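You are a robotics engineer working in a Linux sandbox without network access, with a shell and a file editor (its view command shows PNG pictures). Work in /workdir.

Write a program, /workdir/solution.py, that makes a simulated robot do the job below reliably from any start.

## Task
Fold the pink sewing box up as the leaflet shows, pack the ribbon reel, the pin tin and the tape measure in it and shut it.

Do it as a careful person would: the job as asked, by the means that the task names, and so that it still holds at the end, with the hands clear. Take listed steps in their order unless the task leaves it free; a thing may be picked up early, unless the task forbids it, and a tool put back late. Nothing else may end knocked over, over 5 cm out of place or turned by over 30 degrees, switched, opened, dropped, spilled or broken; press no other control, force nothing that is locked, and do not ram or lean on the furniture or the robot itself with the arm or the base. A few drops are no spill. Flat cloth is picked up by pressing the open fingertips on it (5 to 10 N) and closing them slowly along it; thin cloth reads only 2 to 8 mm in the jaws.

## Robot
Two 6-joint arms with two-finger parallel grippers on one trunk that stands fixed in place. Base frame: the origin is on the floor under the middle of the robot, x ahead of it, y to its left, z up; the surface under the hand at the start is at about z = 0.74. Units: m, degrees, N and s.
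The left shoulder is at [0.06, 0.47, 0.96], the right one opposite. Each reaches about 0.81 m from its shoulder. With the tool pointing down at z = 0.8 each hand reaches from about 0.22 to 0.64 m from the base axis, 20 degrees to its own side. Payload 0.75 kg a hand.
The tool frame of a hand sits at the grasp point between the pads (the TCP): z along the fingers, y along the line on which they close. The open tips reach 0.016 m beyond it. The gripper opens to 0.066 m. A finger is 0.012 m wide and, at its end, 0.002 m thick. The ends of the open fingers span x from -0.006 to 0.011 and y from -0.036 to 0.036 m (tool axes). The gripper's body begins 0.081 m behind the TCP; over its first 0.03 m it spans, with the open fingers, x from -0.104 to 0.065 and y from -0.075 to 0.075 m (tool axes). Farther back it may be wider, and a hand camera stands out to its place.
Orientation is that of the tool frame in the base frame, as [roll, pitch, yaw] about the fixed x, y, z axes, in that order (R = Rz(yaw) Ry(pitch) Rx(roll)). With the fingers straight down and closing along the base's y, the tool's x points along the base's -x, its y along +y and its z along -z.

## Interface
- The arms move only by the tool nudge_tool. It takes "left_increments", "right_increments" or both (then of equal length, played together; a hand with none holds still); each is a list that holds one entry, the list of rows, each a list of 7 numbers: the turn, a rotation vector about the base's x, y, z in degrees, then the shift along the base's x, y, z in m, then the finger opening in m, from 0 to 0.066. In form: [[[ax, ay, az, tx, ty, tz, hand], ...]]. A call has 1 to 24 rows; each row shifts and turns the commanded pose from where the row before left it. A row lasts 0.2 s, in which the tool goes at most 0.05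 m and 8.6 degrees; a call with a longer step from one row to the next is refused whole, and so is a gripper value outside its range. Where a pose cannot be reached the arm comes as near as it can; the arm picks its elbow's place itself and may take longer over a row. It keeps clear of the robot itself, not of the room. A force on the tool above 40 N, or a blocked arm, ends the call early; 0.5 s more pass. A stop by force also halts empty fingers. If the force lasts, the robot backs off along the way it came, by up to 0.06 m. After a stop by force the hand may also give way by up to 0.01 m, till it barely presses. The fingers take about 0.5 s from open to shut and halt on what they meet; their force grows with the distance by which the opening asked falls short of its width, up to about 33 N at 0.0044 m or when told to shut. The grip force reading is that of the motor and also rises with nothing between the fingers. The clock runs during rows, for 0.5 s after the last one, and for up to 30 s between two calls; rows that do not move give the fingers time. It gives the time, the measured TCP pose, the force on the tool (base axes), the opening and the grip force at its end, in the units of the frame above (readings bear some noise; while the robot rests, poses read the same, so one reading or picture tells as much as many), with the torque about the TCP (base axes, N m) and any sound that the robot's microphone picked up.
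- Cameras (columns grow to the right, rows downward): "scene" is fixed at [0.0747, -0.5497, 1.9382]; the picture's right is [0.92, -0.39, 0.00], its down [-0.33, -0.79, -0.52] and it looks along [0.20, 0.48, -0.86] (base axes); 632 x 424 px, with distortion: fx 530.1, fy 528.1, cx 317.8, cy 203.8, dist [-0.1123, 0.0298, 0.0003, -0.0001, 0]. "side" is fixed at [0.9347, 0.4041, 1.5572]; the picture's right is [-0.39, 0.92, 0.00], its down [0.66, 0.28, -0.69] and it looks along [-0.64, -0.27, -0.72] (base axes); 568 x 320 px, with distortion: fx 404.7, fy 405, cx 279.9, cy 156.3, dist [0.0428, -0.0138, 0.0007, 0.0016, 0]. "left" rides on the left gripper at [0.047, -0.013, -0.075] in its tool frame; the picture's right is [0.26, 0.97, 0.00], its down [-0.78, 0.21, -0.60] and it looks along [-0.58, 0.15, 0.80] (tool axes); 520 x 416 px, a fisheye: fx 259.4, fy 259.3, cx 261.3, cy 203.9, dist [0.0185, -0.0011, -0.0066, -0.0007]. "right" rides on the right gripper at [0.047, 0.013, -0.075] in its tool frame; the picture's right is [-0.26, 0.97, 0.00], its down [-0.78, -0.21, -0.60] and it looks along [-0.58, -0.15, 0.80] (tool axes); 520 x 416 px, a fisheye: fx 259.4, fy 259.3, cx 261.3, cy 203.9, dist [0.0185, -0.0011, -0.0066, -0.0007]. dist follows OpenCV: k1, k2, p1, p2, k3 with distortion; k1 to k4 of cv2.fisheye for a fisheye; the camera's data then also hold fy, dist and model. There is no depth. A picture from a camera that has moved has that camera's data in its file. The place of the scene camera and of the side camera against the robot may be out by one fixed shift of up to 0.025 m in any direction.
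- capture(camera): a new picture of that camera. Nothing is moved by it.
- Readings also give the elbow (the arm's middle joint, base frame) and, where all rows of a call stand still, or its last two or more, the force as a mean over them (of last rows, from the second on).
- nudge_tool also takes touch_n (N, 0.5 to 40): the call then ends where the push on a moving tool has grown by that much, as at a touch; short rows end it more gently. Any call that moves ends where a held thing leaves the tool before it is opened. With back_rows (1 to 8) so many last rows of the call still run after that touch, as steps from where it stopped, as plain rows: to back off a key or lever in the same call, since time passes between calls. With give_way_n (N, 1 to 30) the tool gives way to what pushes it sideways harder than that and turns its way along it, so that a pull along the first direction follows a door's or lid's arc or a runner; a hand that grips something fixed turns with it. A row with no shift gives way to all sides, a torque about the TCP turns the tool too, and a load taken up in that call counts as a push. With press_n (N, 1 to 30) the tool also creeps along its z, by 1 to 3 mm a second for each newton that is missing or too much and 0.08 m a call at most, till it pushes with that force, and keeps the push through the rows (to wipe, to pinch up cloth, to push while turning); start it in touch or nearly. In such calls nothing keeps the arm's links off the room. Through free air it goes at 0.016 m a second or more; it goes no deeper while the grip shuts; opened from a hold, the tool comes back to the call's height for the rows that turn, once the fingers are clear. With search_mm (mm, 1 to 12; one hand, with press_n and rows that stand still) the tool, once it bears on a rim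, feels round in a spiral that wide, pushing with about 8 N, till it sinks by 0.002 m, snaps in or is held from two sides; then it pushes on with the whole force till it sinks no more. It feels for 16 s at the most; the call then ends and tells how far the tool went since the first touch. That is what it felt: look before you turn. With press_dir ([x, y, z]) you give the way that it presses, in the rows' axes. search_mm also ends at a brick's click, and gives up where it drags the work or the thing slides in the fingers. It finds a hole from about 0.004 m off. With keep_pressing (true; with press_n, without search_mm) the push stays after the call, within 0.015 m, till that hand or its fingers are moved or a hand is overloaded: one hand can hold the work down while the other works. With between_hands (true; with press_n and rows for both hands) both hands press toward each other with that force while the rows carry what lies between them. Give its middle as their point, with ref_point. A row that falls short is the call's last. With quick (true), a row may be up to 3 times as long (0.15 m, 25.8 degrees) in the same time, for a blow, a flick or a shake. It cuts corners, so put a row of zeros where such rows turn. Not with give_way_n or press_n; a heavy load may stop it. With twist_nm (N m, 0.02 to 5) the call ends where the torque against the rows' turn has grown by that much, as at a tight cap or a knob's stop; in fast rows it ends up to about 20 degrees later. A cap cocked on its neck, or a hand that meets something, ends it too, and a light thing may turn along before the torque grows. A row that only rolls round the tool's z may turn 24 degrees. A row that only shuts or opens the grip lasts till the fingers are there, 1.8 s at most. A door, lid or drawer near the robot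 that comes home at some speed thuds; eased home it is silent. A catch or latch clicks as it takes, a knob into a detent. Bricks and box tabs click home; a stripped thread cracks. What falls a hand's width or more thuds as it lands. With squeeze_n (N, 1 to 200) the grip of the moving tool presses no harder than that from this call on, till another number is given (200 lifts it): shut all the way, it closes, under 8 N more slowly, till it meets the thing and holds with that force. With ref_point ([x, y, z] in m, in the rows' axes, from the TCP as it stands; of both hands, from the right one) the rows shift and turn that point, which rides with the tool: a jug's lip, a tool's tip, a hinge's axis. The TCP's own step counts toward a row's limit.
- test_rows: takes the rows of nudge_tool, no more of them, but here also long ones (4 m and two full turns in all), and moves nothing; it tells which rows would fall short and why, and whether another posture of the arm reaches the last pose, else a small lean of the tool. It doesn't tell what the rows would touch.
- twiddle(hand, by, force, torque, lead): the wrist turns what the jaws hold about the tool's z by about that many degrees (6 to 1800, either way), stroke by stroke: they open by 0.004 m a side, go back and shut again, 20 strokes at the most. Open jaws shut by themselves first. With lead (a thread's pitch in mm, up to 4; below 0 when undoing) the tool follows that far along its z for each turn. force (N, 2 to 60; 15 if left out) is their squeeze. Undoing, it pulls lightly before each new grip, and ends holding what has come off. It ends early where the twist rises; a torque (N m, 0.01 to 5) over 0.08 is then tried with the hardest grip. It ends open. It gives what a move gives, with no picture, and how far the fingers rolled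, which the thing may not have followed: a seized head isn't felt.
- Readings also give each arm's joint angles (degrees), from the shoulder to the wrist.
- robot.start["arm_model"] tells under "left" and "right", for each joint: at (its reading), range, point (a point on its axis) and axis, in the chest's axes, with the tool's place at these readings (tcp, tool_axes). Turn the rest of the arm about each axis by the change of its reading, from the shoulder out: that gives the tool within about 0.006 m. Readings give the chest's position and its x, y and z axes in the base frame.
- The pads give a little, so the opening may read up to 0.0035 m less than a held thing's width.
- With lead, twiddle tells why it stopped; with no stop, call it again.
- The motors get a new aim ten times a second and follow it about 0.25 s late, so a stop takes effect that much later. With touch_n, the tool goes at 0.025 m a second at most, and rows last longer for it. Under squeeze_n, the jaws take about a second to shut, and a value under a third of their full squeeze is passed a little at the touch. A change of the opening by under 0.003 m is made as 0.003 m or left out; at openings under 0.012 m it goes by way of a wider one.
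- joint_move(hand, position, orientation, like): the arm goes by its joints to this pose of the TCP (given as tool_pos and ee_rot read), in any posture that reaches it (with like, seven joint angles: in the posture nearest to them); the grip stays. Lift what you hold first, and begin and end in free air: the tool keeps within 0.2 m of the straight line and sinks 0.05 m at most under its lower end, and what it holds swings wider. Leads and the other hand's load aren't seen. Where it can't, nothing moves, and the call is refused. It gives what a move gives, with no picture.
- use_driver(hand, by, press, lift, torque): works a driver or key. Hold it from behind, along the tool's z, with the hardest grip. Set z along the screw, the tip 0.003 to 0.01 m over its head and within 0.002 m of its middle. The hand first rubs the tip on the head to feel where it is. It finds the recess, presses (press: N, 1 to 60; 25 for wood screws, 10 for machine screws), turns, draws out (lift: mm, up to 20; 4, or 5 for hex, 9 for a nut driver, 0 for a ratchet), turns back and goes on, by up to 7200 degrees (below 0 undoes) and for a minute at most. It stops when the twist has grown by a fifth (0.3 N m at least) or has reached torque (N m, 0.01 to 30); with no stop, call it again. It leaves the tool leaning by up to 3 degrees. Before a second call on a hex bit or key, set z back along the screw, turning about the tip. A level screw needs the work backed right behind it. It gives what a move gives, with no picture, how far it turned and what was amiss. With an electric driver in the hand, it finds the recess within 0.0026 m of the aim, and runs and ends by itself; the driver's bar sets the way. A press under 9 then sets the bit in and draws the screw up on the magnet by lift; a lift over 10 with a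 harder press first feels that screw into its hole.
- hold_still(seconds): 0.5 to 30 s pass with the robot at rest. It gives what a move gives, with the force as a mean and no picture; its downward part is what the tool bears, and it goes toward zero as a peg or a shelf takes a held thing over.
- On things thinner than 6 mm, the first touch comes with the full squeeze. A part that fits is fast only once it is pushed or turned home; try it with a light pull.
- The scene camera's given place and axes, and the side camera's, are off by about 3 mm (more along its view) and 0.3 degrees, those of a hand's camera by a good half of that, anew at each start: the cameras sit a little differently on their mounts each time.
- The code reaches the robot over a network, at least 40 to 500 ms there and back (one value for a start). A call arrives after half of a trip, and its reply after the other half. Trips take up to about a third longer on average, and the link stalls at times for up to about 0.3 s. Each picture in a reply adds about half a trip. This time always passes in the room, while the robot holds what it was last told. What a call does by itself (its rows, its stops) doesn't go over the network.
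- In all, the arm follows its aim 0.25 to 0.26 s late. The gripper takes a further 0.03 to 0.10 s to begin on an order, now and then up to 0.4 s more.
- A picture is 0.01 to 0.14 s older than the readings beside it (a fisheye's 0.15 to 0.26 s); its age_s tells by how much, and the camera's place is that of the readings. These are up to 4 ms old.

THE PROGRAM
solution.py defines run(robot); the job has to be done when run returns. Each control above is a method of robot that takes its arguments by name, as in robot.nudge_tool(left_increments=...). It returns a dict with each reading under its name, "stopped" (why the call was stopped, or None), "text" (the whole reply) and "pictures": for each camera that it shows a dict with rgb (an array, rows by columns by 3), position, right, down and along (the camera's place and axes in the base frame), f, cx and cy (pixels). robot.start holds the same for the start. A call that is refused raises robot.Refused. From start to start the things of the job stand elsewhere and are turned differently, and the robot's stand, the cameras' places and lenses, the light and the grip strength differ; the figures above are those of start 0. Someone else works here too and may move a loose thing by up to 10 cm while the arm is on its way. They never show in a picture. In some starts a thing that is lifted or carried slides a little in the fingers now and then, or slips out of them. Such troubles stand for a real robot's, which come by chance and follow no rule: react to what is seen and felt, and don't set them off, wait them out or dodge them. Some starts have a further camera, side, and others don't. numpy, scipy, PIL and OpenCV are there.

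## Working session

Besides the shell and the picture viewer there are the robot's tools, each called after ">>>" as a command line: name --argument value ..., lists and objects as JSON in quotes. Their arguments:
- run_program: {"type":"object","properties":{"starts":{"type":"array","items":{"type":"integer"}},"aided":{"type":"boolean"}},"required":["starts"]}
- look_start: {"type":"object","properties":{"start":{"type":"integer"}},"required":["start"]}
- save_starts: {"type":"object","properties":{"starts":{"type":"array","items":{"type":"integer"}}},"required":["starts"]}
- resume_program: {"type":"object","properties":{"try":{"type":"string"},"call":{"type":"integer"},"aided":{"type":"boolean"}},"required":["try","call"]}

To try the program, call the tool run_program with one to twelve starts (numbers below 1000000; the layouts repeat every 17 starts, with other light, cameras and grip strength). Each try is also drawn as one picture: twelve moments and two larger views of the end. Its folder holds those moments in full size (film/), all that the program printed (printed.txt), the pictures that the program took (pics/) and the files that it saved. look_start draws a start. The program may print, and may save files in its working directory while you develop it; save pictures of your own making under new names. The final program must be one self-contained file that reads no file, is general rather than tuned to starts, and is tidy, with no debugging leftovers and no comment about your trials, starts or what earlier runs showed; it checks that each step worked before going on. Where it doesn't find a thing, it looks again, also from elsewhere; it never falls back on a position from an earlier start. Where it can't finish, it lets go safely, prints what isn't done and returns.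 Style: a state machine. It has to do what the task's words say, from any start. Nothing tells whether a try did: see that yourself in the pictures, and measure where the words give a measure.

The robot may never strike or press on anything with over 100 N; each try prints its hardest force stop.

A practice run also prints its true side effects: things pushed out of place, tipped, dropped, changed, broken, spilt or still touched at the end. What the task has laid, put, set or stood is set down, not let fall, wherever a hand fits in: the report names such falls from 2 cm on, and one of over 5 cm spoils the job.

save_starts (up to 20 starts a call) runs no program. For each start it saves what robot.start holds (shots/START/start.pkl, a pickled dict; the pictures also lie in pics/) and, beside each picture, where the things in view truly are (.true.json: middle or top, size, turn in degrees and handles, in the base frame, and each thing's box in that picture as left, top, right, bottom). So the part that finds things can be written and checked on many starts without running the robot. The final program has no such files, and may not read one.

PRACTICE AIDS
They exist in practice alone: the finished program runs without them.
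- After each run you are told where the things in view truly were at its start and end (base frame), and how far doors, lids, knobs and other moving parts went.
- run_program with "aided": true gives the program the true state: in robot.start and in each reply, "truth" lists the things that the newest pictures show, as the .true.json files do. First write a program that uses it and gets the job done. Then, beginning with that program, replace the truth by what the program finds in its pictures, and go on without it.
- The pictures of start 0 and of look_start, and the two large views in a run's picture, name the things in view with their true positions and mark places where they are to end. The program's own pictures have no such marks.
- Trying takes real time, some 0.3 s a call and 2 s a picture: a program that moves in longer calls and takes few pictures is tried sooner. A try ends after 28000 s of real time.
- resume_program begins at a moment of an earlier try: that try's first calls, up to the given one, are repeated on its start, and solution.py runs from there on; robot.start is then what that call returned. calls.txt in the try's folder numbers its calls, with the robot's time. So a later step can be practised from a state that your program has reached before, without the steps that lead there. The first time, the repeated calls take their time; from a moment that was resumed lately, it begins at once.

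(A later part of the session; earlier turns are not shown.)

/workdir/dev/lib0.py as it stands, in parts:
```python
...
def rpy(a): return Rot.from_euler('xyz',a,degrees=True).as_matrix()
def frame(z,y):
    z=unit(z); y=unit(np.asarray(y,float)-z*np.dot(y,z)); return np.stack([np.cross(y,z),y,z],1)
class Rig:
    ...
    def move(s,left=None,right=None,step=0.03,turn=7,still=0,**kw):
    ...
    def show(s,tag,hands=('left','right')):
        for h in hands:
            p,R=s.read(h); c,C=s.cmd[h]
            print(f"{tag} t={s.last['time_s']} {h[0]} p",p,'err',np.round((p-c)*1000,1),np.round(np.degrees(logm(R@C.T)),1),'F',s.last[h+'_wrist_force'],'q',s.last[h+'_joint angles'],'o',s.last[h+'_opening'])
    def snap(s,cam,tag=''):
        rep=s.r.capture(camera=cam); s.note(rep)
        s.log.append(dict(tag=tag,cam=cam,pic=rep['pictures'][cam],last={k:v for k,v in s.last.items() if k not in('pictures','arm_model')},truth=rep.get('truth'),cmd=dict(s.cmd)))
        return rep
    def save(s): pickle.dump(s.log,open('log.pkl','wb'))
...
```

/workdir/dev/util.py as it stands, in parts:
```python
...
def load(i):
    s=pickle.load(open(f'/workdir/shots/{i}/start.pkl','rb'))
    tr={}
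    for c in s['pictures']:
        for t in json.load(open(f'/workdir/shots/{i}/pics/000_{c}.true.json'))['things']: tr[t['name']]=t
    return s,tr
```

>>> run_program --starts '[9]' --aided true

```text
start 9: the program ran to its end; ended at 42 s after 43 calls; force stops 0; side effects: none; picture: runs/002_start9/film.png
truly, at the start (base frame, m): pink sewing box middle [0.355, 0.049, 0.741], turned -3.0 degrees; ribbon reel middle [0.357, -0.297, 0.753], turned 52.0 degrees; pink sewing box inside top [0.355, 0.051, 0.743], turned -3.0 degrees; pin tin middle [0.432, -0.336, 0.753], turned 66.0 degrees; tape measure middle [0.508, -0.373, 0.753], turned 72.0 degrees; notions tray middle [0.432, -0.336, 0.744], turned 62.0 degrees; pink sewing box left side middle [0.239, 0.055, 0.741], turned to 0.0 degrees (shut 90.0, open 0.0); pink sewing box left front ear middle [0.232, -0.067, 0.741], turned to -0.0 degrees (shut 90.0, open 0.0); pink sewing box front wall middle [0.348, -0.072, 0.741], turned to -0.0 degrees (shut 90.0, open 0.0); pink sewing box wall top middle [0.347, -0.1, 0.741], turned to -0.0 degrees (shut 90.0, open 0.0); pink sewing box inner wall middle [0.346, -0.127, 0.741], turned to 0.0 degrees (shut 90.0, open 0.0); pink sewing box left back ear middle [0.245, 0.176, 0.741], turned to 0.0 degrees (shut 90.0, open 0.0); pink sewing box back wall middle [0.361, 0.17, 0.741], turned to -0.0 degrees (shut 90.0, open 0.0); pink sewing box right side middle [0.471, 0.043, 0.741], turned to 0.0 degrees (shut 90.0, open 0.0); pink sewing box right front ear middle [0.464, -0.079, 0.741], turned to -0.0 degrees (shut 90.0, open 0.0); pink sewing box right back ear middle [0.476, 0.164, 0.741], turned to 0.0 degrees (shut 90.0,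 open 0.0)
truly, at the end (base frame, m): pink sewing box middle [0.355, 0.049, 0.741], turned -3.0 degrees; ribbon reel middle [0.357, -0.297, 0.753], turned 52.0 degrees; pink sewing box inside top [0.355, 0.051, 0.743], turned -3.0 degrees; pin tin middle [0.432, -0.336, 0.753], turned 66.0 degrees; tape measure middle [0.508, -0.373, 0.753], turned 72.0 degrees; pink sewing box back wall middle [0.361, 0.17, 0.741], turned to -0.0 degrees (shut 90.0, open 0.0); pink sewing box left side middle [0.239, 0.055, 0.741], turned to 0.0 degrees (shut 90.0, open 0.0); pink sewing box right side middle [0.471, 0.043, 0.741], turned to 0.0 degrees (shut 90.0, open 0.0); pink sewing box front wall middle [0.348, -0.072, 0.741], turned to -0.0 degrees (shut 90.0, open 0.0); pink sewing box left back ear middle [0.245, 0.176, 0.741], turned to 0.0 degrees (shut 90.0, open 0.0); pink sewing box right back ear middle [0.476, 0.164, 0.741], turned to 0.0 degrees (shut 90.0, open 0.0); pink sewing box wall top middle [0.347, -0.1, 0.741], turned to -0.0 degrees (shut 90.0, open 0.0); pink sewing box left front ear middle [0.232, -0.067, 0.741], turned to -0.0 degrees (shut 90.0, open 0.0); pink sewing box right front ear middle [0.464, -0.079, 0.741], turned to -0.0 degrees (shut 90.0, open 0.0); pink sewing box inner wall middle [0.346, -0.127, 0.741], turned to 0.0 degrees (shut 90.0, open 0.0); pink sewing box lid middle [0.367, 0.286, 0.741], turned to 0.0 degrees (shut 90.0, open 0.0)
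truly, parts that move: pink sewing box left side turns from 90 (shut) to 0 (open) degrees: 0 at the start, 0 to 0 on the way, 0 at the end; pink sewing box left front ear turns from 90 (shut) to 0 (open) degrees: -0 at the start, -0 to -0 on the way, -0 at the end; pink sewing box front wall turns from 90 (shut) to 0 (open) degrees: -0 at the start, -0 to -0 on the way, -0 at the end; pink sewing box wall top turns from 90 (shut) to 0 (open) degrees: -0 at the start, -0 to -0 on the way, -0 at the end; pink sewing box inner wall turns from 90 (shut) to 0 (open) degrees: 0 at the start, 0 to 0 on the way, 0 at the end; pink sewing box left back ear turns from 90 (shut) to 0 (open) degrees: 0 at the start, 0 to 0 on the way, 0 at the end; pink sewing box back wall turns from 90 (shut) to 0 (open) degrees: -0 at the start, -0 to -0 on the way, -0 at the end; pink sewing box right side turns from 90 (shut) to 0 (open) degrees: 0 at the start, 0 to 0 on the way, 0 at the end
 [0.3545 0.0611 0.7737] err [-0.5 12.1 14.7] [-1.1 -0.4  0.2] F [1.6, -2.6, 3.7] q [54.1, 43.2, 0.0, 80.0, 0.4, 55.7, 51.1] o 0.0
d14 t=33.4 l p [0.3541 0.0612 0.7698] err [-0.9 12.2 13.8] [-1.  -0.3  0.2] F [2.8, -4.1, 2.7] q [54.1, 43.7, 0.0, 80.0, 0.4, 55.3, 51.1] o 0.0
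d15 t=34.5 l p [0.3542 0.0612 0.7672] err [-0.8 12.2 14.2] [-1.  -0.4  0.2] F [0.5, -1.2, 4.0] q [54.1, 43.9, 0.0, 80.1, 0.4, 55.0, 51.1] o 0.0
d16 t=35.9 l p [0.354  0.0611 0.7656] err [-1.  12.1 15.6] [-1.1 -0.4  0.2] F [2.8, -3.3, 3.5] q [54.2, 44.1, 0.0, 80.1, 0.4, 54.6, 51.1] o 0.0
d17 t=37.1 l p [0.3537 0.0614 0.7617] err [-1.3 12.4 14.7] [-1.  -0.4  0.2] F [2.0, -1.3, 3.6] q [54.2, 44.6, 0.0, 80.1, 0.4, 54.3, 51.1] o 0.0
up t=38.4 l p [0.348  0.0675 0.7881] err [-7.  18.5 -8.9] [1.  1.2 0.2] F [-0.8, 3.0, -5.0] q [54.3, 41.7, 0.0, 79.7, 0.4, 60.0, 51.2] o 0.0
  STOPPED stopped in row 3 (left hand): the force on the tool changed by as much as was asked; the commanded pose now lies on the row's line, as far along as the tool got
touch t=39.6 l p [0.3489 0.0668 0.7882] err [-6.1 17.8 61.2] [0.7 1.  0.2] F [-1.6, 1.5, 0.2] q [54.3, 41.7, 0.0, 79.7, 0.4, 59.8, 51.2] o 0.0
time_s: 39.6
left_tool_pos: [0.3489, 0.0668, 0.7882]
left_ee_rot: [179.3, -1.0, 177.2]
left_wrist_force: [-1.6, 1.5, 0.2]
left_moment: [-0.15, -0.11, 0.0]
left_opening: 0.0
left_grip_force: 22.1
left_joint angles: [54.3, 41.7, 0.0, 79.7, 0.4, 59.8, 51.2]
left_elbow: [0.2031, 0.2719, 1.1438]
right_tool_pos: [0.3483, -0.3315, 0.9951]
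right_ee_rot: [-179.9, -0.7, 180.0]
right_wrist_force: [2.9, 2.7, 1.3]
right_moment: [-0.13, 0.16, -0.01]
right_opening: 0.066
right_grip_force: 0.0
right_joint angles: [25.5, -5.5, 0.0, 108.9, 0.2, 77.3, 25.4]
right_elbow: [0.088, -0.4568, 1.264]
left joints allow a turn about the tool's z of: [220.0, -120.0]
chest position: [0.0001, 0.0001, 0.9601]
chest axes: [[1.0, 0.0, 0.0], [0.0, 1.0, 0.0], [0.0, 0.0, 1.0]]
stopped in row 3 (left hand): the force on the tool changed by as much as was asked; the commanded pose now lies on the row's line, as far along as the tool got
zero t=40.4 l p [0.3489 0.0668 0.7882] err [-6.1 17.8 61.2] [0.7 1.  0.2] F [-1.4, 0.9, -0.2] q [54.3, 41.7, 0.0, 79.7, 0.4, 59.8, 51.2] o 0.0
zero t=41.1 l p [0.3489 0.0668 0.7882] err [-6.1 17.8 61.2] [0.7 1.  0.2] F [-2.2, 2.5, -0.7] q [54.3, 41.7, 0.0, 79.7, 0.4, 59.8, 51.2] o 0.0
up t=42.1 l p [0.346  0.0697 0.8219] err [-9.  20.7 44.9] [2.2 2.1 0.2] F [-0.6, 1.6, -5.2] q [54.3, 38.9, 0.0, 77.8, 0.4, 66.3, 51.2] o 0.0
```

```bash
cd /workdir; ls runs/002_start9 runs/002_start9/*/ | head -70; head -c 11000 runs/002_start9/printed.txt; head -5 runs/002_start9/calls.txt
```

```text
runs/002_start9:
calls.txt
film
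film.png
log.pkl
pics
printed.txt
solution.py

runs/002_start9/film/:
00_0s.png
01_6s.png
02_6s.png
03_11s.png
04_17s.png
05_23s.png
06_23s.png
07_29s.png
08_35s.png
09_37s.png
10_37s.png
11_42s.png

runs/002_start9/pics/:
000_left.json
000_left.png
000_right.json
000_right.png
000_scene.json
000_scene.png
000_side.json
000_side.png
002_left.json
002_left.png
004_left.json
004_left.png
007_left.json
007_left.png
009_left.json
009_left.png
011_left.json
011_left.png
014_left.json
014_left.png
016_left.json
016_left.png
042_left.json
042_left.png
043_scene.json
043_scene.png
044_side.json
044_side.png
<class 'list'> [{'name': 'pink sewing box', 'centre': [0.355, 0.049, 0.741], 'size': [0.183, 0.193, 0.003], 'yaw': -3.0, 'tilt': 0, 'foot_top_z': [0.74, 0.743]}, {'name': 'ribbon reel', 'centre': [0.357, -0.297, 0.753], 'size': [0.052, 0.052, 0.019], 'yaw': 52.0, 'tilt': 0, 'foot_top_z': [0.744, 0.763]}, {'name': 
['Refused', 'start']
start t=0.0 l p [0.2899 0.0044 1.033 ] err [0. 0. 0.] [0. 0. 0.] F [1.0, 1.0, -0.2] q [63.7, 37.9, 0.0, 38.0, 0.0, 105.0, 63.6] o 0.066
start t=0.0 r p [ 0.3482 -0.3313  0.9951] err [0. 0. 0.] [0. 0. 0.] F [-0.4, -0.4, -0.1] q [25.6, -5.5, 0.0, 108.9, 0.1, 77.3, 25.5] o 0.066
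2.757235288619995
time_s: 2.0
left_tool_pos: [0.3986, 0.1453, 0.9834]
left_ee_rot: [179.4, -1.2, 177.1]
left_wrist_force: [12.2, -11.3, 3.1]
left_moment: [0.25, 0.17, -0.04]
left_opening: 0.066
left_grip_force: 0.0
left_joint angles: [43.6, 23.7, 0.0, 71.6, 0.4, 86.1, 40.6]
left_elbow: [0.1869, 0.3489, 1.2111]
right_tool_pos: [0.3483, -0.3314, 0.9951]
right_ee_rot: [-179.8, -0.7, -179.9]
right_wrist_force: [3.3, 2.0, 2.7]
right_moment: [-0.14, 0.14, -0.01]
right_opening: 0.066
right_grip_force: 0.1
right_joint angles: [25.6, -5.5, 0.0, 108.9, 0.2, 77.3, 25.4]
right_elbow: [0.088, -0.4568, 1.264]
left joints allow a turn about the tool's z of: [210.0, -130.0]
chest position: [0.0001, 0.0001, 0.9601]
chest axes: [[1.0, 0.0, 0.0], [0.0, 1.0, 0.0], [0.0, 0.0, 1.0]]
dict_keys(['stopped', 'text', 'time_s', 'left_tool_pos', 'left_ee_rot', 'left_wrist_force', 'left_moment', 'left_opening', 'left_grip_force', 'left_joint angles', 'left_elbow', 'right_tool_pos', 'right_ee_rot', 'right_wrist_force', 'right_moment', 'right_opening', 'right_grip_force', 'right_joint angles', 'right_elbow', "left joints allow a turn about the tool's z of", 'chest position', 'chest axes', 'truth', 'pictures']) dict_keys([])
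a t=2.0 l p [0.3986 0.1453 0.9834] err [-1.6 -1.5 -7.6] [0.7 1.2 0.1] F [12.2, -11.3, 3.1] q [43.6, 23.7, 0.0, 71.6, 0.4, 86.1, 40.6] o 0.066
taken dict_keys(['stopped', 'text', 'taken', 'truth', 'pictures']) 3.6628637313842773
b0 t=4.2 l p [ 0.3906 -0.0195  0.8992] err [-0.2 13.5  8.2] [-0.5  0.   0.1] F [-4.7, 7.9, 0.0] q [55.9, 63.7, 0.0, 14.9, 0.3, 101.0, 53.0] o 0.066
b1 t=6.0 l p [0.3941 0.1094 0.8573] err [-3.5 12.6 -3.7] [0.8 1.2 0.1] F [11.1, -12.0, -1.6] q [47.0, 34.7, 0.0, 78.0, 0.4, 68.7, 43.9] o 0.066
b2 t=8.1 l p [0.4066 0.3064 0.8948] err [-1.4  9.8  3.8] [-0.2  1.3  0. ] F [10.8, -5.2, -0.7] q [24.9, 12.8, 0.0, 106.1, 0.9, 62.2, 21.4] o 0.066
b3 t=10.0 l p [0.3574 0.1659 0.8329] err [-2.8 17.  11.9] [-0.5  0.3  0.2] F [-6.4, 7.5, 1.8] q [45.4, 25.0, 0.0, 100.5, 0.7, 54.4, 42.1] o 0.066
b4 t=11.5 l p [0.3524 0.0638 0.8111] err [-2.6 14.8 10.1] [-0.6 -0.1  0.1] F [-7.8, 11.2, 1.4] q [54.1, 39.2, 0.0, 79.6, 0.4, 60.8, 51.0] o 0.066
shut t=13.3 l p [0.3527 0.0628 0.8109] err [-2.3 13.8  9.9] [-0.6 -0.1  0.1] F [-4.7, 7.9, 2.4] q [54.1, 39.3, 0.0, 79.3, 0.4, 60.9, 51.0] o 0.0
zero t=14.2 l p [0.3527 0.0628 0.8109] err [-2.3 13.8  9.9] [-0.6 -0.1  0.1] F [-6.2, 7.6, 2.7] q [54.1, 39.3, 0.0, 79.3, 0.4, 60.9, 51.0] o 0.0
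zero t=15.0 l p [0.3527 0.0628 0.8109] err [-2.3 13.8  9.9] [-0.6 -0.1  0.1] F [-5.9, 7.5, 2.8] q [54.1, 39.3, 0.0, 79.3, 0.4, 60.9, 51.0] o 0.0
zero t=15.8 l p [0.3527 0.0628 0.8109] err [-2.3 13.8  9.9] [-0.6 -0.1  0.1] F [-5.1, 8.3, 2.0] q [54.1, 39.3, 0.0, 79.3, 0.4, 60.9, 51.0] o 0.0
d0 t=16.9 l p [0.3535 0.0618 0.8103] err [-1.5 12.8 12.3] [-0.9 -0.3  0.2] F [-1.7, 2.7, 2.9] q [54.1, 39.4, 0.0, 79.3, 0.4, 60.4, 51.0] o 0.0
d1 t=18.1 l p [0.3536 0.0618 0.8089] err [-1.4 12.8 13.9] [-0.9 -0.3  0.2] F [-1.2, 1.4, 3.9] q [54.1, 39.6, 0.0, 79.3, 0.4, 60.2, 51.1] o 0.0
d2 t=19.3 l p [0.3538 0.0616 0.8052] err [-1.2 12.6 13.2] [-0.9 -0.3  0.2] F [-0.8, 2.1, 3.7] q [54.1, 40.0, 0.0, 79.3, 0.4, 59.8, 51.1] o 0.0
d3 t=20.4 l p [0.354  0.0615 0.8023] err [-1.  12.5 13.3] [-0.9 -0.3  0.2] F [-1.2, 1.7, 3.7] q [54.1, 40.3, 0.0, 79.3, 0.4, 59.6, 51.1] o 0.0
d4 t=21.6 l p [0.3545 0.0607 0.8001] err [-0.5 11.7 14.1] [-1.1 -0.3  0.2] F [1.5, -0.8, 3.8] q [54.1, 40.6, 0.0, 79.3, 0.4, 59.0, 51.1] o 0.0
d5 t=22.8 l p [0.3547 0.0605 0.7967] err [-0.3 11.5 13.7] [-1.1 -0.3  0.2] F [0.4, 0.6, 3.7] q [54.1, 40.9, 0.0, 79.3, 0.4, 58.7, 51.1] o 0.0
d6 t=24.0 l p [0.3551 0.0603 0.7948] err [ 0.1 11.3 14.8] [-1.1 -0.4  0.2] F [0.5, -0.9, 3.0] q [54.1, 41.2, 0.0, 79.3, 0.4, 58.4, 51.1] o 0.0
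d7 t=25.1 l p [0.3551 0.0601 0.7914] err [ 0.1 11.1 14.4] [-1.1 -0.4  0.2] F [0.7, -1.9, 4.1] q [54.1, 41.6, 0.0, 79.3, 0.4, 58.0, 51.1] o 0.0
d8 t=26.3 l p [0.3547 0.0608 0.7887] err [-0.3 11.8 14.7] [-1.  -0.4  0.2] F [1.9, -2.1, 3.9] q [54.1, 41.7, 0.0, 79.6, 0.4, 57.6, 51.1] o 0.0
d9 t=27.5 l p [0.3547 0.0605 0.7864] err [-0.3 11.5 15.4] [-1.1 -0.4  0.2] F [1.2, -2.7, 3.7] q [54.1, 42.0, 0.0, 79.6, 0.4, 57.3, 51.1] o 0.0
d10 t=28.7 l p [0.3549 0.0604 0.7824] err [-0.1 11.4 14.4] [-1.1 -0.4  0.2] F [2.1, -1.1, 3.0] q [54.1, 42.5, 0.0, 79.6, 0.4, 56.9, 51.1] o 0.0
d11 t=29.8 l p [0.3544 0.0613 0.7802] err [-0.6 12.3 15.2] [-1.1 -0.4  0.2] F [2.1, -2.5, 3.5] q [54.1, 42.5, 0.0, 80.0, 0.4, 56.3, 51.1] o 0.0
d12 t=31.0 l p [0.3542 0.0612 0.7762] err [-0.8 12.2 14.2] [-1.  -0.4  0.2] F [1.5, -2.7, 3.4] q [54.1, 43.0, 0.0, 80.0, 0.4, 56.0, 51.1] o 0.0
d13 t=32.2 l p [0.3545 0.0611 0.7737] err [-0.5 12.1 14.7] [-1.1 -0.4  0.2] F [1.6, -2.6, 3.7] q [54.1, 43.2, 0.0, 80.0, 0.4, 55.7, 51.1] o 0.0
d14 t=33.4 l p [0.3541 0.0612 0.7698] err [-0.9 12.2 13.8] [-1.  -0.3  0.2] F [2.8, -4.1, 2.7] q [54.1, 43.7, 0.0, 80.0, 0.4, 55.3, 51.1] o 0.0
d15 t=34.5 l p [0.3542 0.0612 0.7672] err [-0.8 12.2 14.2] [-1.  -0.4  0.2] F [0.5, -1.2, 4.0] q [54.1, 43.9, 0.0, 80.1, 0.4, 55.0, 51.1] o 0.0
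d16 t=35.9 l p [0.354  0.0611 0.7656] err [-1.  12.1 15.6] [-1.1 -0.4  0.2] F [2.8, -3.3, 3.5] q [54.2, 44.1, 0.0, 80.1, 0.4, 54.6, 51.1] o 0.0
d17 t=37.1 l p [0.3537 0.0614 0.7617] err [-1.3 12.4 14.7] [-1.  -0.4  0.2] F [2.0, -1.3, 3.6] q [54.2, 44.6, 0.0, 80.1, 0.4, 54.3, 51.1] o 0.0
up t=38.4 l p [0.348  0.0675 0.7881] err [-7.  18.5 -8.9] [1.  1.2 0.2] F [-0.8, 3.0, -5.0] q [54.3, 41.7, 0.0, 79.7, 0.4, 60.0, 51.2] o 0.0
  STOPPED stopped in row 3 (left hand): the force on the tool changed by as much as was asked; the commanded pose now lies on the row's line, as far along as the tool got
touch t=39.6 l p [0.3489 0.0668 0.7882] err [-6.1 17.8 61.2] [0.7 1.  0.2] F [-1.6, 1.5, 0.2] q [54.3, 41.7, 0.0, 79.7, 0.4, 59.8, 51.2] o 0.0
time_s: 39.6
left_tool_pos: [0.3489, 0.0668, 0.7882]
left_ee_rot: [179.3, -1.0, 177.2]
left_wrist_force: [-1.6, 1.5, 0.2]
left_moment: [-0.15, -0.11, 0.0]
left_opening: 0.0
left_grip_force: 22.1
left_joint angles: [54.3, 41.7, 0.0, 79.7, 0.4, 59.8, 51.2]
left_elbow: [0.2031, 0.2719, 1.1438]
right_tool_pos: [0.3483, -0.3315, 0.9951]
right_ee_rot: [-179.9, -0.7, 180.0]
right_wrist_force: [2.9, 2.7, 1.3]
right_moment: [-0.13, 0.16, -0.01]
right_opening: 0.066
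right_grip_force: 0.0
right_joint angles: [25.5, -5.5, 0.0, 108.9, 0.2, 77.3, 25.4]
right_elbow: [0.088, -0.4568, 1.264]
left joints allow a turn about the tool's z of: [220.0, -120.0]
chest position: [0.0001, 0.0001, 0.9601]
chest axes: [[1.0, 0.0, 0.0], [0.0, 1.0, 0.0], [0.0, 0.0, 1.0]]
stopped in row 3 (left hand): the force on the tool changed by as much as was asked; the commanded pose now lies on the row's line, as far along as the tool got
zero t=40.4 l p [0.3489 0.0668 0.7882] err [-6.1 17.8 61.2] [0.7 1.  0.2] F [-1.4, 0.9, -0.2] q [54.3, 41.7, 0.0, 79.7, 0.4, 59.8, 51.2] o 0.0
zero t=41.1 l p [0.3489 0.0668 0.7882] err [-6.1 17.8 61.2] [0.7 1.  0.2] F [-2.2, 2.5, -0.7] q [54.3, 41.7, 0.0, 79.7, 0.4, 59.8, 51.2] o 0.0
up t=42.1 l p [0.346  0.0697 0.8219] err [-9.  20.7 44.9] [2.2 2.1 0.2] F [-0.6, 1.6, -5.2] q [54.3, 38.9, 0.0, 77.8, 0.4, 66.3, 51.2] o 0.0
1 2.0 s nudge_tool
2 2.0 s capture
3 4.2 s nudge_tool
4 4.2 s capture
5 6.0 s nudge_tool
```

View /workdir/runs/002_start9/film.png

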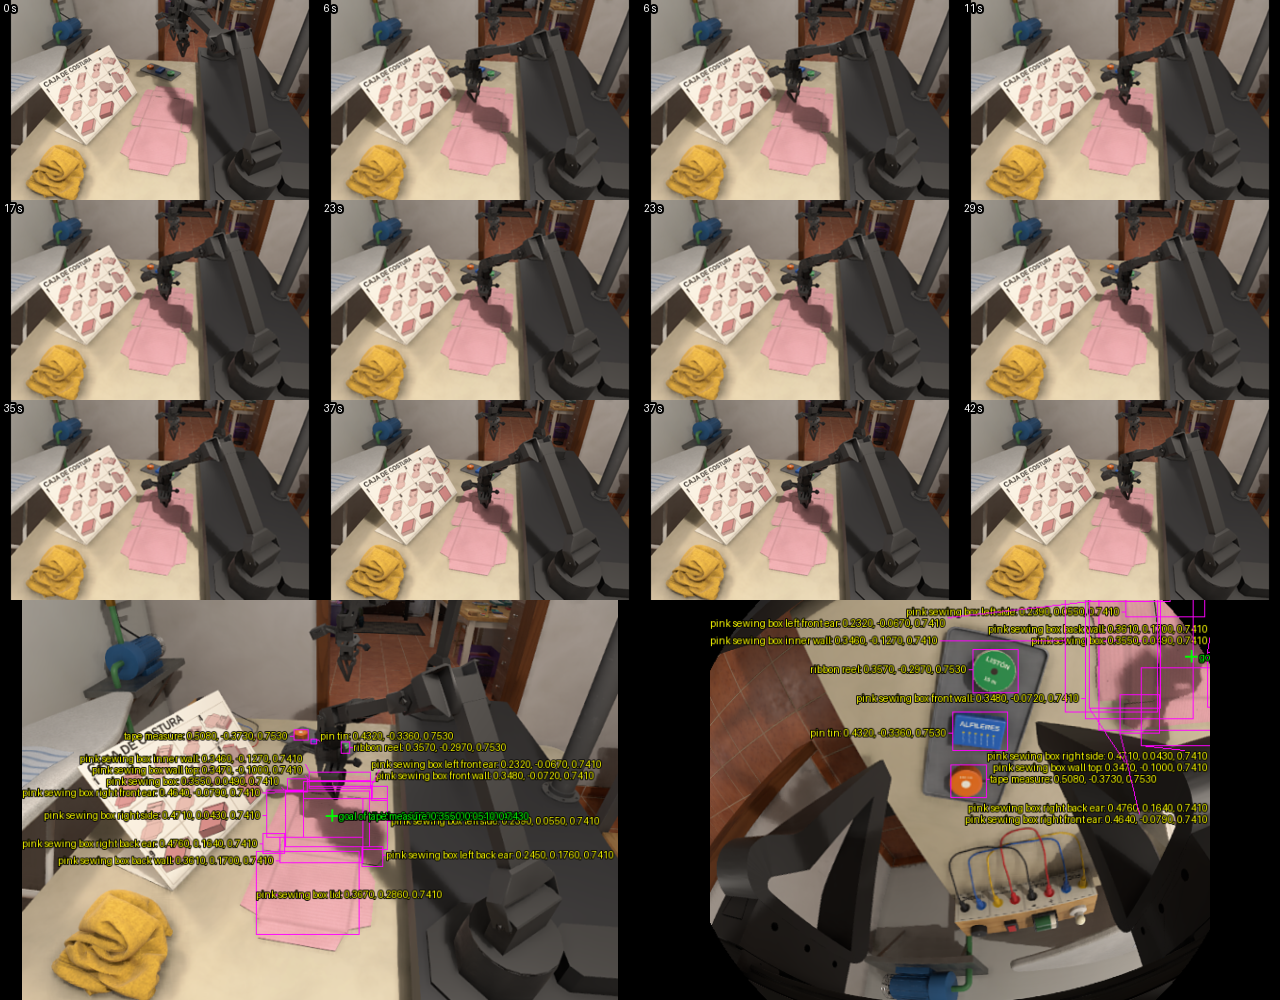

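```bash
cd /workdir; cat > dev/kin.py <<'E'
import numpy as np
from scipy.spatial.transform import Rotation as Rot
def rv(v): return Rot.from_rotvec(v).as_matrix()
def zero_model(m,chest):
    at=np.radians(m['at']); idx=[0,1,3,4,5,6]
    P=[np.array(m['point'][i])+chest for i in idx]; A=[np.array(m['axis'][i]) for i in idx]
    t=np.array(m['tcp'])+chest; T=np.array(m['tool_axes']).T
    for k,i in enumerate(idx):
        R=rv(-at[i]*A[k]/np.linalg.norm(A[k]))
        for j in range(k+1,6): P[j]=P[k]+R@(P[j]-P[k]); A[j]=R@A[j]
        t=P[k]+R@(t-P[k]); T=R@T
    return np.array(P),np.array(A),t,T
E
python3 - <<'E'
import sys; sys.path.insert(0,'/workdir/dev')
from util import *; from kin import *
np.set_printoptions(precision=4,suppress=True)
for i in (0,9):
    s,tr=load(i)
    for h in ('left','right'):
        P,A,t,T=zero_model(s['arm_model'][h],np.array(s['chest position'])); print(h,np.c_[P,A],t,T,sep='\n')
log=pickle.load(open('runs/002_start9/log.pkl','rb'))
ims=[l['pic']['rgb'] for l in log if l['cam']=='left']
cv2.imwrite('v/a.png',np.vstack([np.hstack(ims[:4]),np.hstack(ims[4:8])])[...,::-1])
E
```

```text
left
[[ 0.0601  0.47    0.9119  0.      0.     -1.    ]
 [ 0.0601  0.47    0.9599 -0.0001  1.      0.    ]
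 [ 0.1197  0.47    1.2599 -0.0001  1.      0.    ]
 [ 0.1198  0.47    1.4599 -0.0002 -0.     -1.    ]
 [ 0.1198  0.47    1.5598 -0.      1.     -0.0001]
 [ 0.1198  0.4701  1.6645 -0.0001 -0.0001 -1.    ]]
[0.1197 0.4701 1.7596]
[[ 1.      0.0007 -0.0007]
 [-0.0006  1.      0.0001]
 [ 0.0007 -0.0001  1.    ]]
right
[[ 0.0601 -0.47    0.9118  0.      0.      1.    ]
 [ 0.0601 -0.47    0.9599  0.      1.      0.    ]
 [ 0.1196 -0.47    1.2599  0.      1.      0.    ]
 [ 0.1196 -0.47    1.46   -0.      0.      1.    ]
 [ 0.1196 -0.47    1.5601  0.      0.9999 -0.    ]
 [ 0.1197 -0.47    1.6648  0.      0.0001  1.    ]]
[ 0.1196 -0.4699  1.7598]
[[ 1.     -0.0007 -0.0008]
 [ 0.0007  1.      0.0001]
 [ 0.0008 -0.      1.    ]]
left
[[ 0.0601  0.4701  0.912   0.      0.     -1.    ]
 [ 0.0601  0.4701  0.9601 -0.0001  1.      0.    ]
 [ 0.1197  0.4701  1.2601 -0.0001  1.     -0.    ]
 [ 0.1197  0.4701  1.4601 -0.0002 -0.     -1.    ]
 [ 0.1197  0.47    1.5601 -0.0001  1.      0.    ]
 [ 0.1198  0.4701  1.665  -0.0002 -0.     -1.    ]]
[0.1197 0.47   1.76  ]
[[ 1.      0.0007 -0.0006]
 [-0.0007  1.      0.    ]
 [ 0.0006 -0.      1.    ]]
right
[[ 0.0601 -0.4699  0.9121  0.      0.      1.    ]
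 [ 0.0601 -0.4699  0.9601  0.      1.      0.    ]
 [ 0.1197 -0.4698  1.2601  0.      1.     -0.    ]
 [ 0.1197 -0.4699  1.4601  0.0001 -0.      1.    ]
 [ 0.1196 -0.4699  1.56    0.      1.     -0.    ]
 [ 0.1196 -0.4699  1.6649  0.0001 -0.      1.    ]]
[ 0.1195 -0.4699  1.7599]
[[ 1.     -0.0009 -0.0007]
 [ 0.0008  1.     -0.    ]
 [ 0.0007  0.      1.    ]]
```

View /workdir/v/a.png

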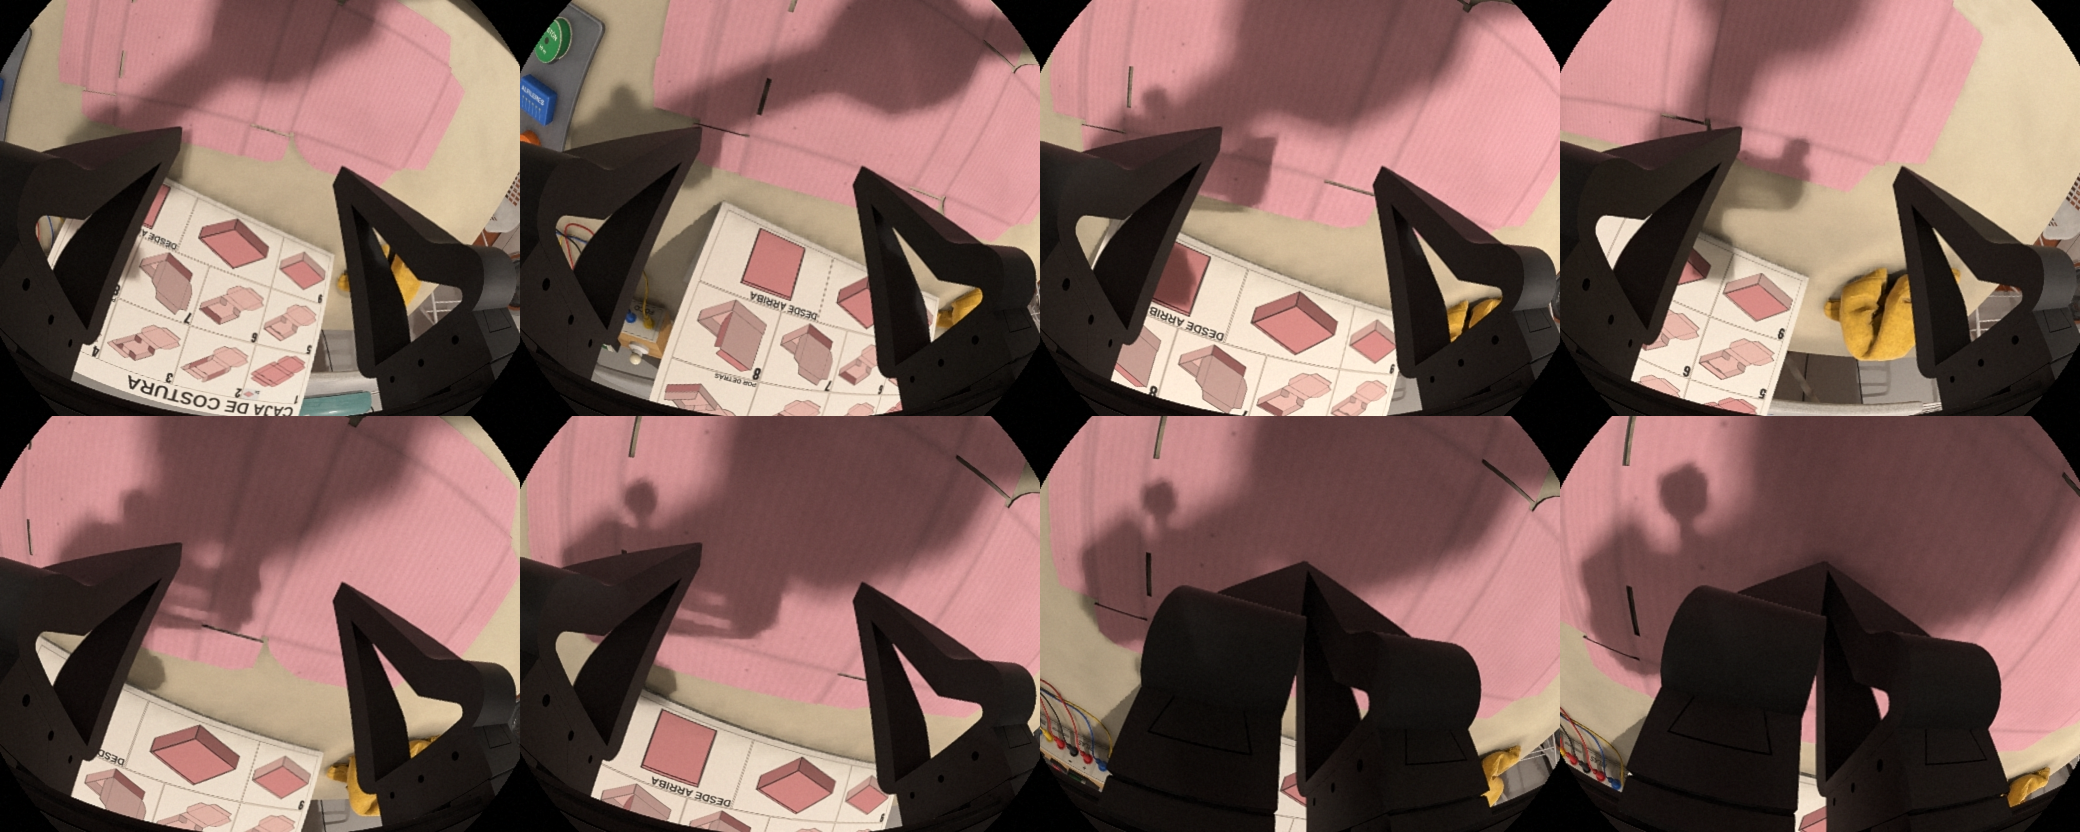

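```bash
cd /workdir; cat > dev/kinlib.py <<'E'
SIDE={'left':-1.0,'right':1.0}
def Rz(a): c,s=np.cos(a),np.sin(a); return np.array([[c,-s,0],[s,c,0],[0,0,1.]])
def Ry(a): c,s=np.cos(a),np.sin(a); return np.array([[c,0,s],[0,1.,0],[-s,0,c]])
def Rx(a): c,s=np.cos(a),np.sin(a); return np.array([[1.,0,0],[0,c,-s],[0,s,c]])
def shoulder(h): return np.array([0.06,-0.47*SIDE[h],0.96])
def chain(h,q):
    s=SIDE[h]; S=shoulder(h)
    R1=Rz(s*q[0]); R2=R1@Ry(q[1]); E=S+R2@[0.0596,0,0.3]; R3=R2@Ry(q[2]); W=E+R3@[0,0,0.3]
    R4=R3@Rz(s*q[3]); R5=R4@Ry(q[4]); R=R5@Rz(s*q[5]); P=W+R[:,2]*0.1998
    A=np.array([[0,0,s],R1[:,1],R1[:,1],s*R3[:,2],R4[:,1],s*R[:,2]]); O=np.array([S,S,E,W,W,W])
    return P,R,A,O
def fk(h,q): return chain(h,q)[:2]
def jac(h,q):
    P,R,A,O=chain(h,q); return np.vstack([np.cross(A,P-O).T,A.T])
def ik(h,P,R,near=None):
    s=SIDE[h]; W=P-R[:,2]*0.1998-shoulder(h); q0=np.arctan2(W[1],W[0]); r=np.hypot(W[0],W[1]); d=np.linalg.norm(W)
    a=np.hypot(0.0596,0.3); b=0.3; off=np.arctan2(0.0596,0.3)
    c=(d*d-a*a-b*b)/(2*a*b)
    if c>1: return None
    e=np.arccos(max(c,-1)); q1=np.arctan2(r,W[2])-np.arctan2(b*np.sin(e),a+b*np.cos(e))-off; q2=e+off
    M=(Rz(q0)@Ry(q1+q2)).T@R
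    out=[]
    for f in (1,-1):
        q4=f*np.arccos(np.clip(M[2,2],-1,1)); q3=np.arctan2(f*M[1,2],f*M[0,2]); q5=np.arctan2(f*M[2,1],-f*M[2,0])
        out.append(np.array([s*q0,q1,q2,s*q3,q4,s*q5]))
    if near is None: return out[0]
    return min(out,key=lambda q:np.abs(q-near).sum())
def qread(rep,h):
    q=np.radians(np.delete(rep[h+'_joint angles'],2)); r=ik(h,np.array(rep[h+'_tool_pos']),rpy(rep[h+'_ee_rot']),q)
    return q if r is None or np.abs(r-q).max()>0.01 else r
E
cat > dev/e2.py <<'E'
def run(robot):
    g=Rig(robot); rng=np.random.default_rng(1)
    b=g.truth['pink sewing box']; c=np.array(b['centre']); yaw=np.radians(b['yaw'])
    U=np.array([np.cos(yaw),np.sin(yaw),0]); V=np.array([-U[1],U[0],0]); Z=np.array([0,0,1.])
    data=[]; H=('left','right')
    def rec(tag): data.append((tag,dict(g.cmd),{k:v for k,v in g.last.items() if k not in('pictures','arm_model','truth')}))
    rec('start')
    def pose(u,v,z,tilt,az,roll):
        R=Rz(yaw)@rv(np.radians(tilt)*np.array([np.sin(np.radians(az)),-np.cos(np.radians(az)),0]))@Rz(np.radians(roll))@frame(-Z,[0,1,0])
        return c+u*U+v*V+z*Z,R
    sets=[(pose(0.0,0.22,0.2,10,-90,0),pose(0.0,-0.14,0.2,25,90,0)),
          (pose(0.0,0.1,0.12,40,-90,0),pose(0.0,-0.1,0.12,40,90,0)),
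          (pose(0.03,0.15,0.15,35,-60,-60),pose(0.03,-0.12,0.15,35,60,60)),
          (pose(0.05,0.2,0.1,20,-20,-30),pose(0.05,-0.15,0.1,30,30,30)),
          (pose(0.0,0.1,0.1,55,-80,-80),pose(0.0,-0.06,0.1,55,80,80)),
          (pose(-0.03,0.2,0.25,5,-80,30),pose(-0.03,-0.16,0.25,15,80,-30))]
    for k,ps in enumerate(sets):
        q0={h:ik(h,*p) for h,p in zip(H,ps)}
        print(k,{h:None if q is None else np.degrees(q) for h,q in q0.items()})
        if any(q is None for q in q0.values()): continue
        g.move(left=[ps[0]],right=[ps[1]],still=3); rec(f'{k}go'); print(g.last['text'].split('\n')[-1]); g.show(f'{k}')
        for h in H: g.snap(h,f'{k}a')
        for j in range(10):
            d=np.radians(rng.choice([-1,1],6)*rng.uniform(1.5,3.5,6)) if j<8 else np.radians([3,3,3,3,3,3])*(1 if j==8 else -1)
            g.move(left=[fk('left',q0['left']+d)],right=[fk('right',q0['right']+d)],step=0.015,turn=3,still=3); rec(f'{k}_{j}')
            if j>=8:
                for h in H: g.snap(h,f'{k}_{j}')
    g.save(); pickle.dump(data,open('data.pkl','wb'))
E
cat dev/lib0.py dev/kinlib.py dev/e2.py > solution.py
```

```text
(no output)
```

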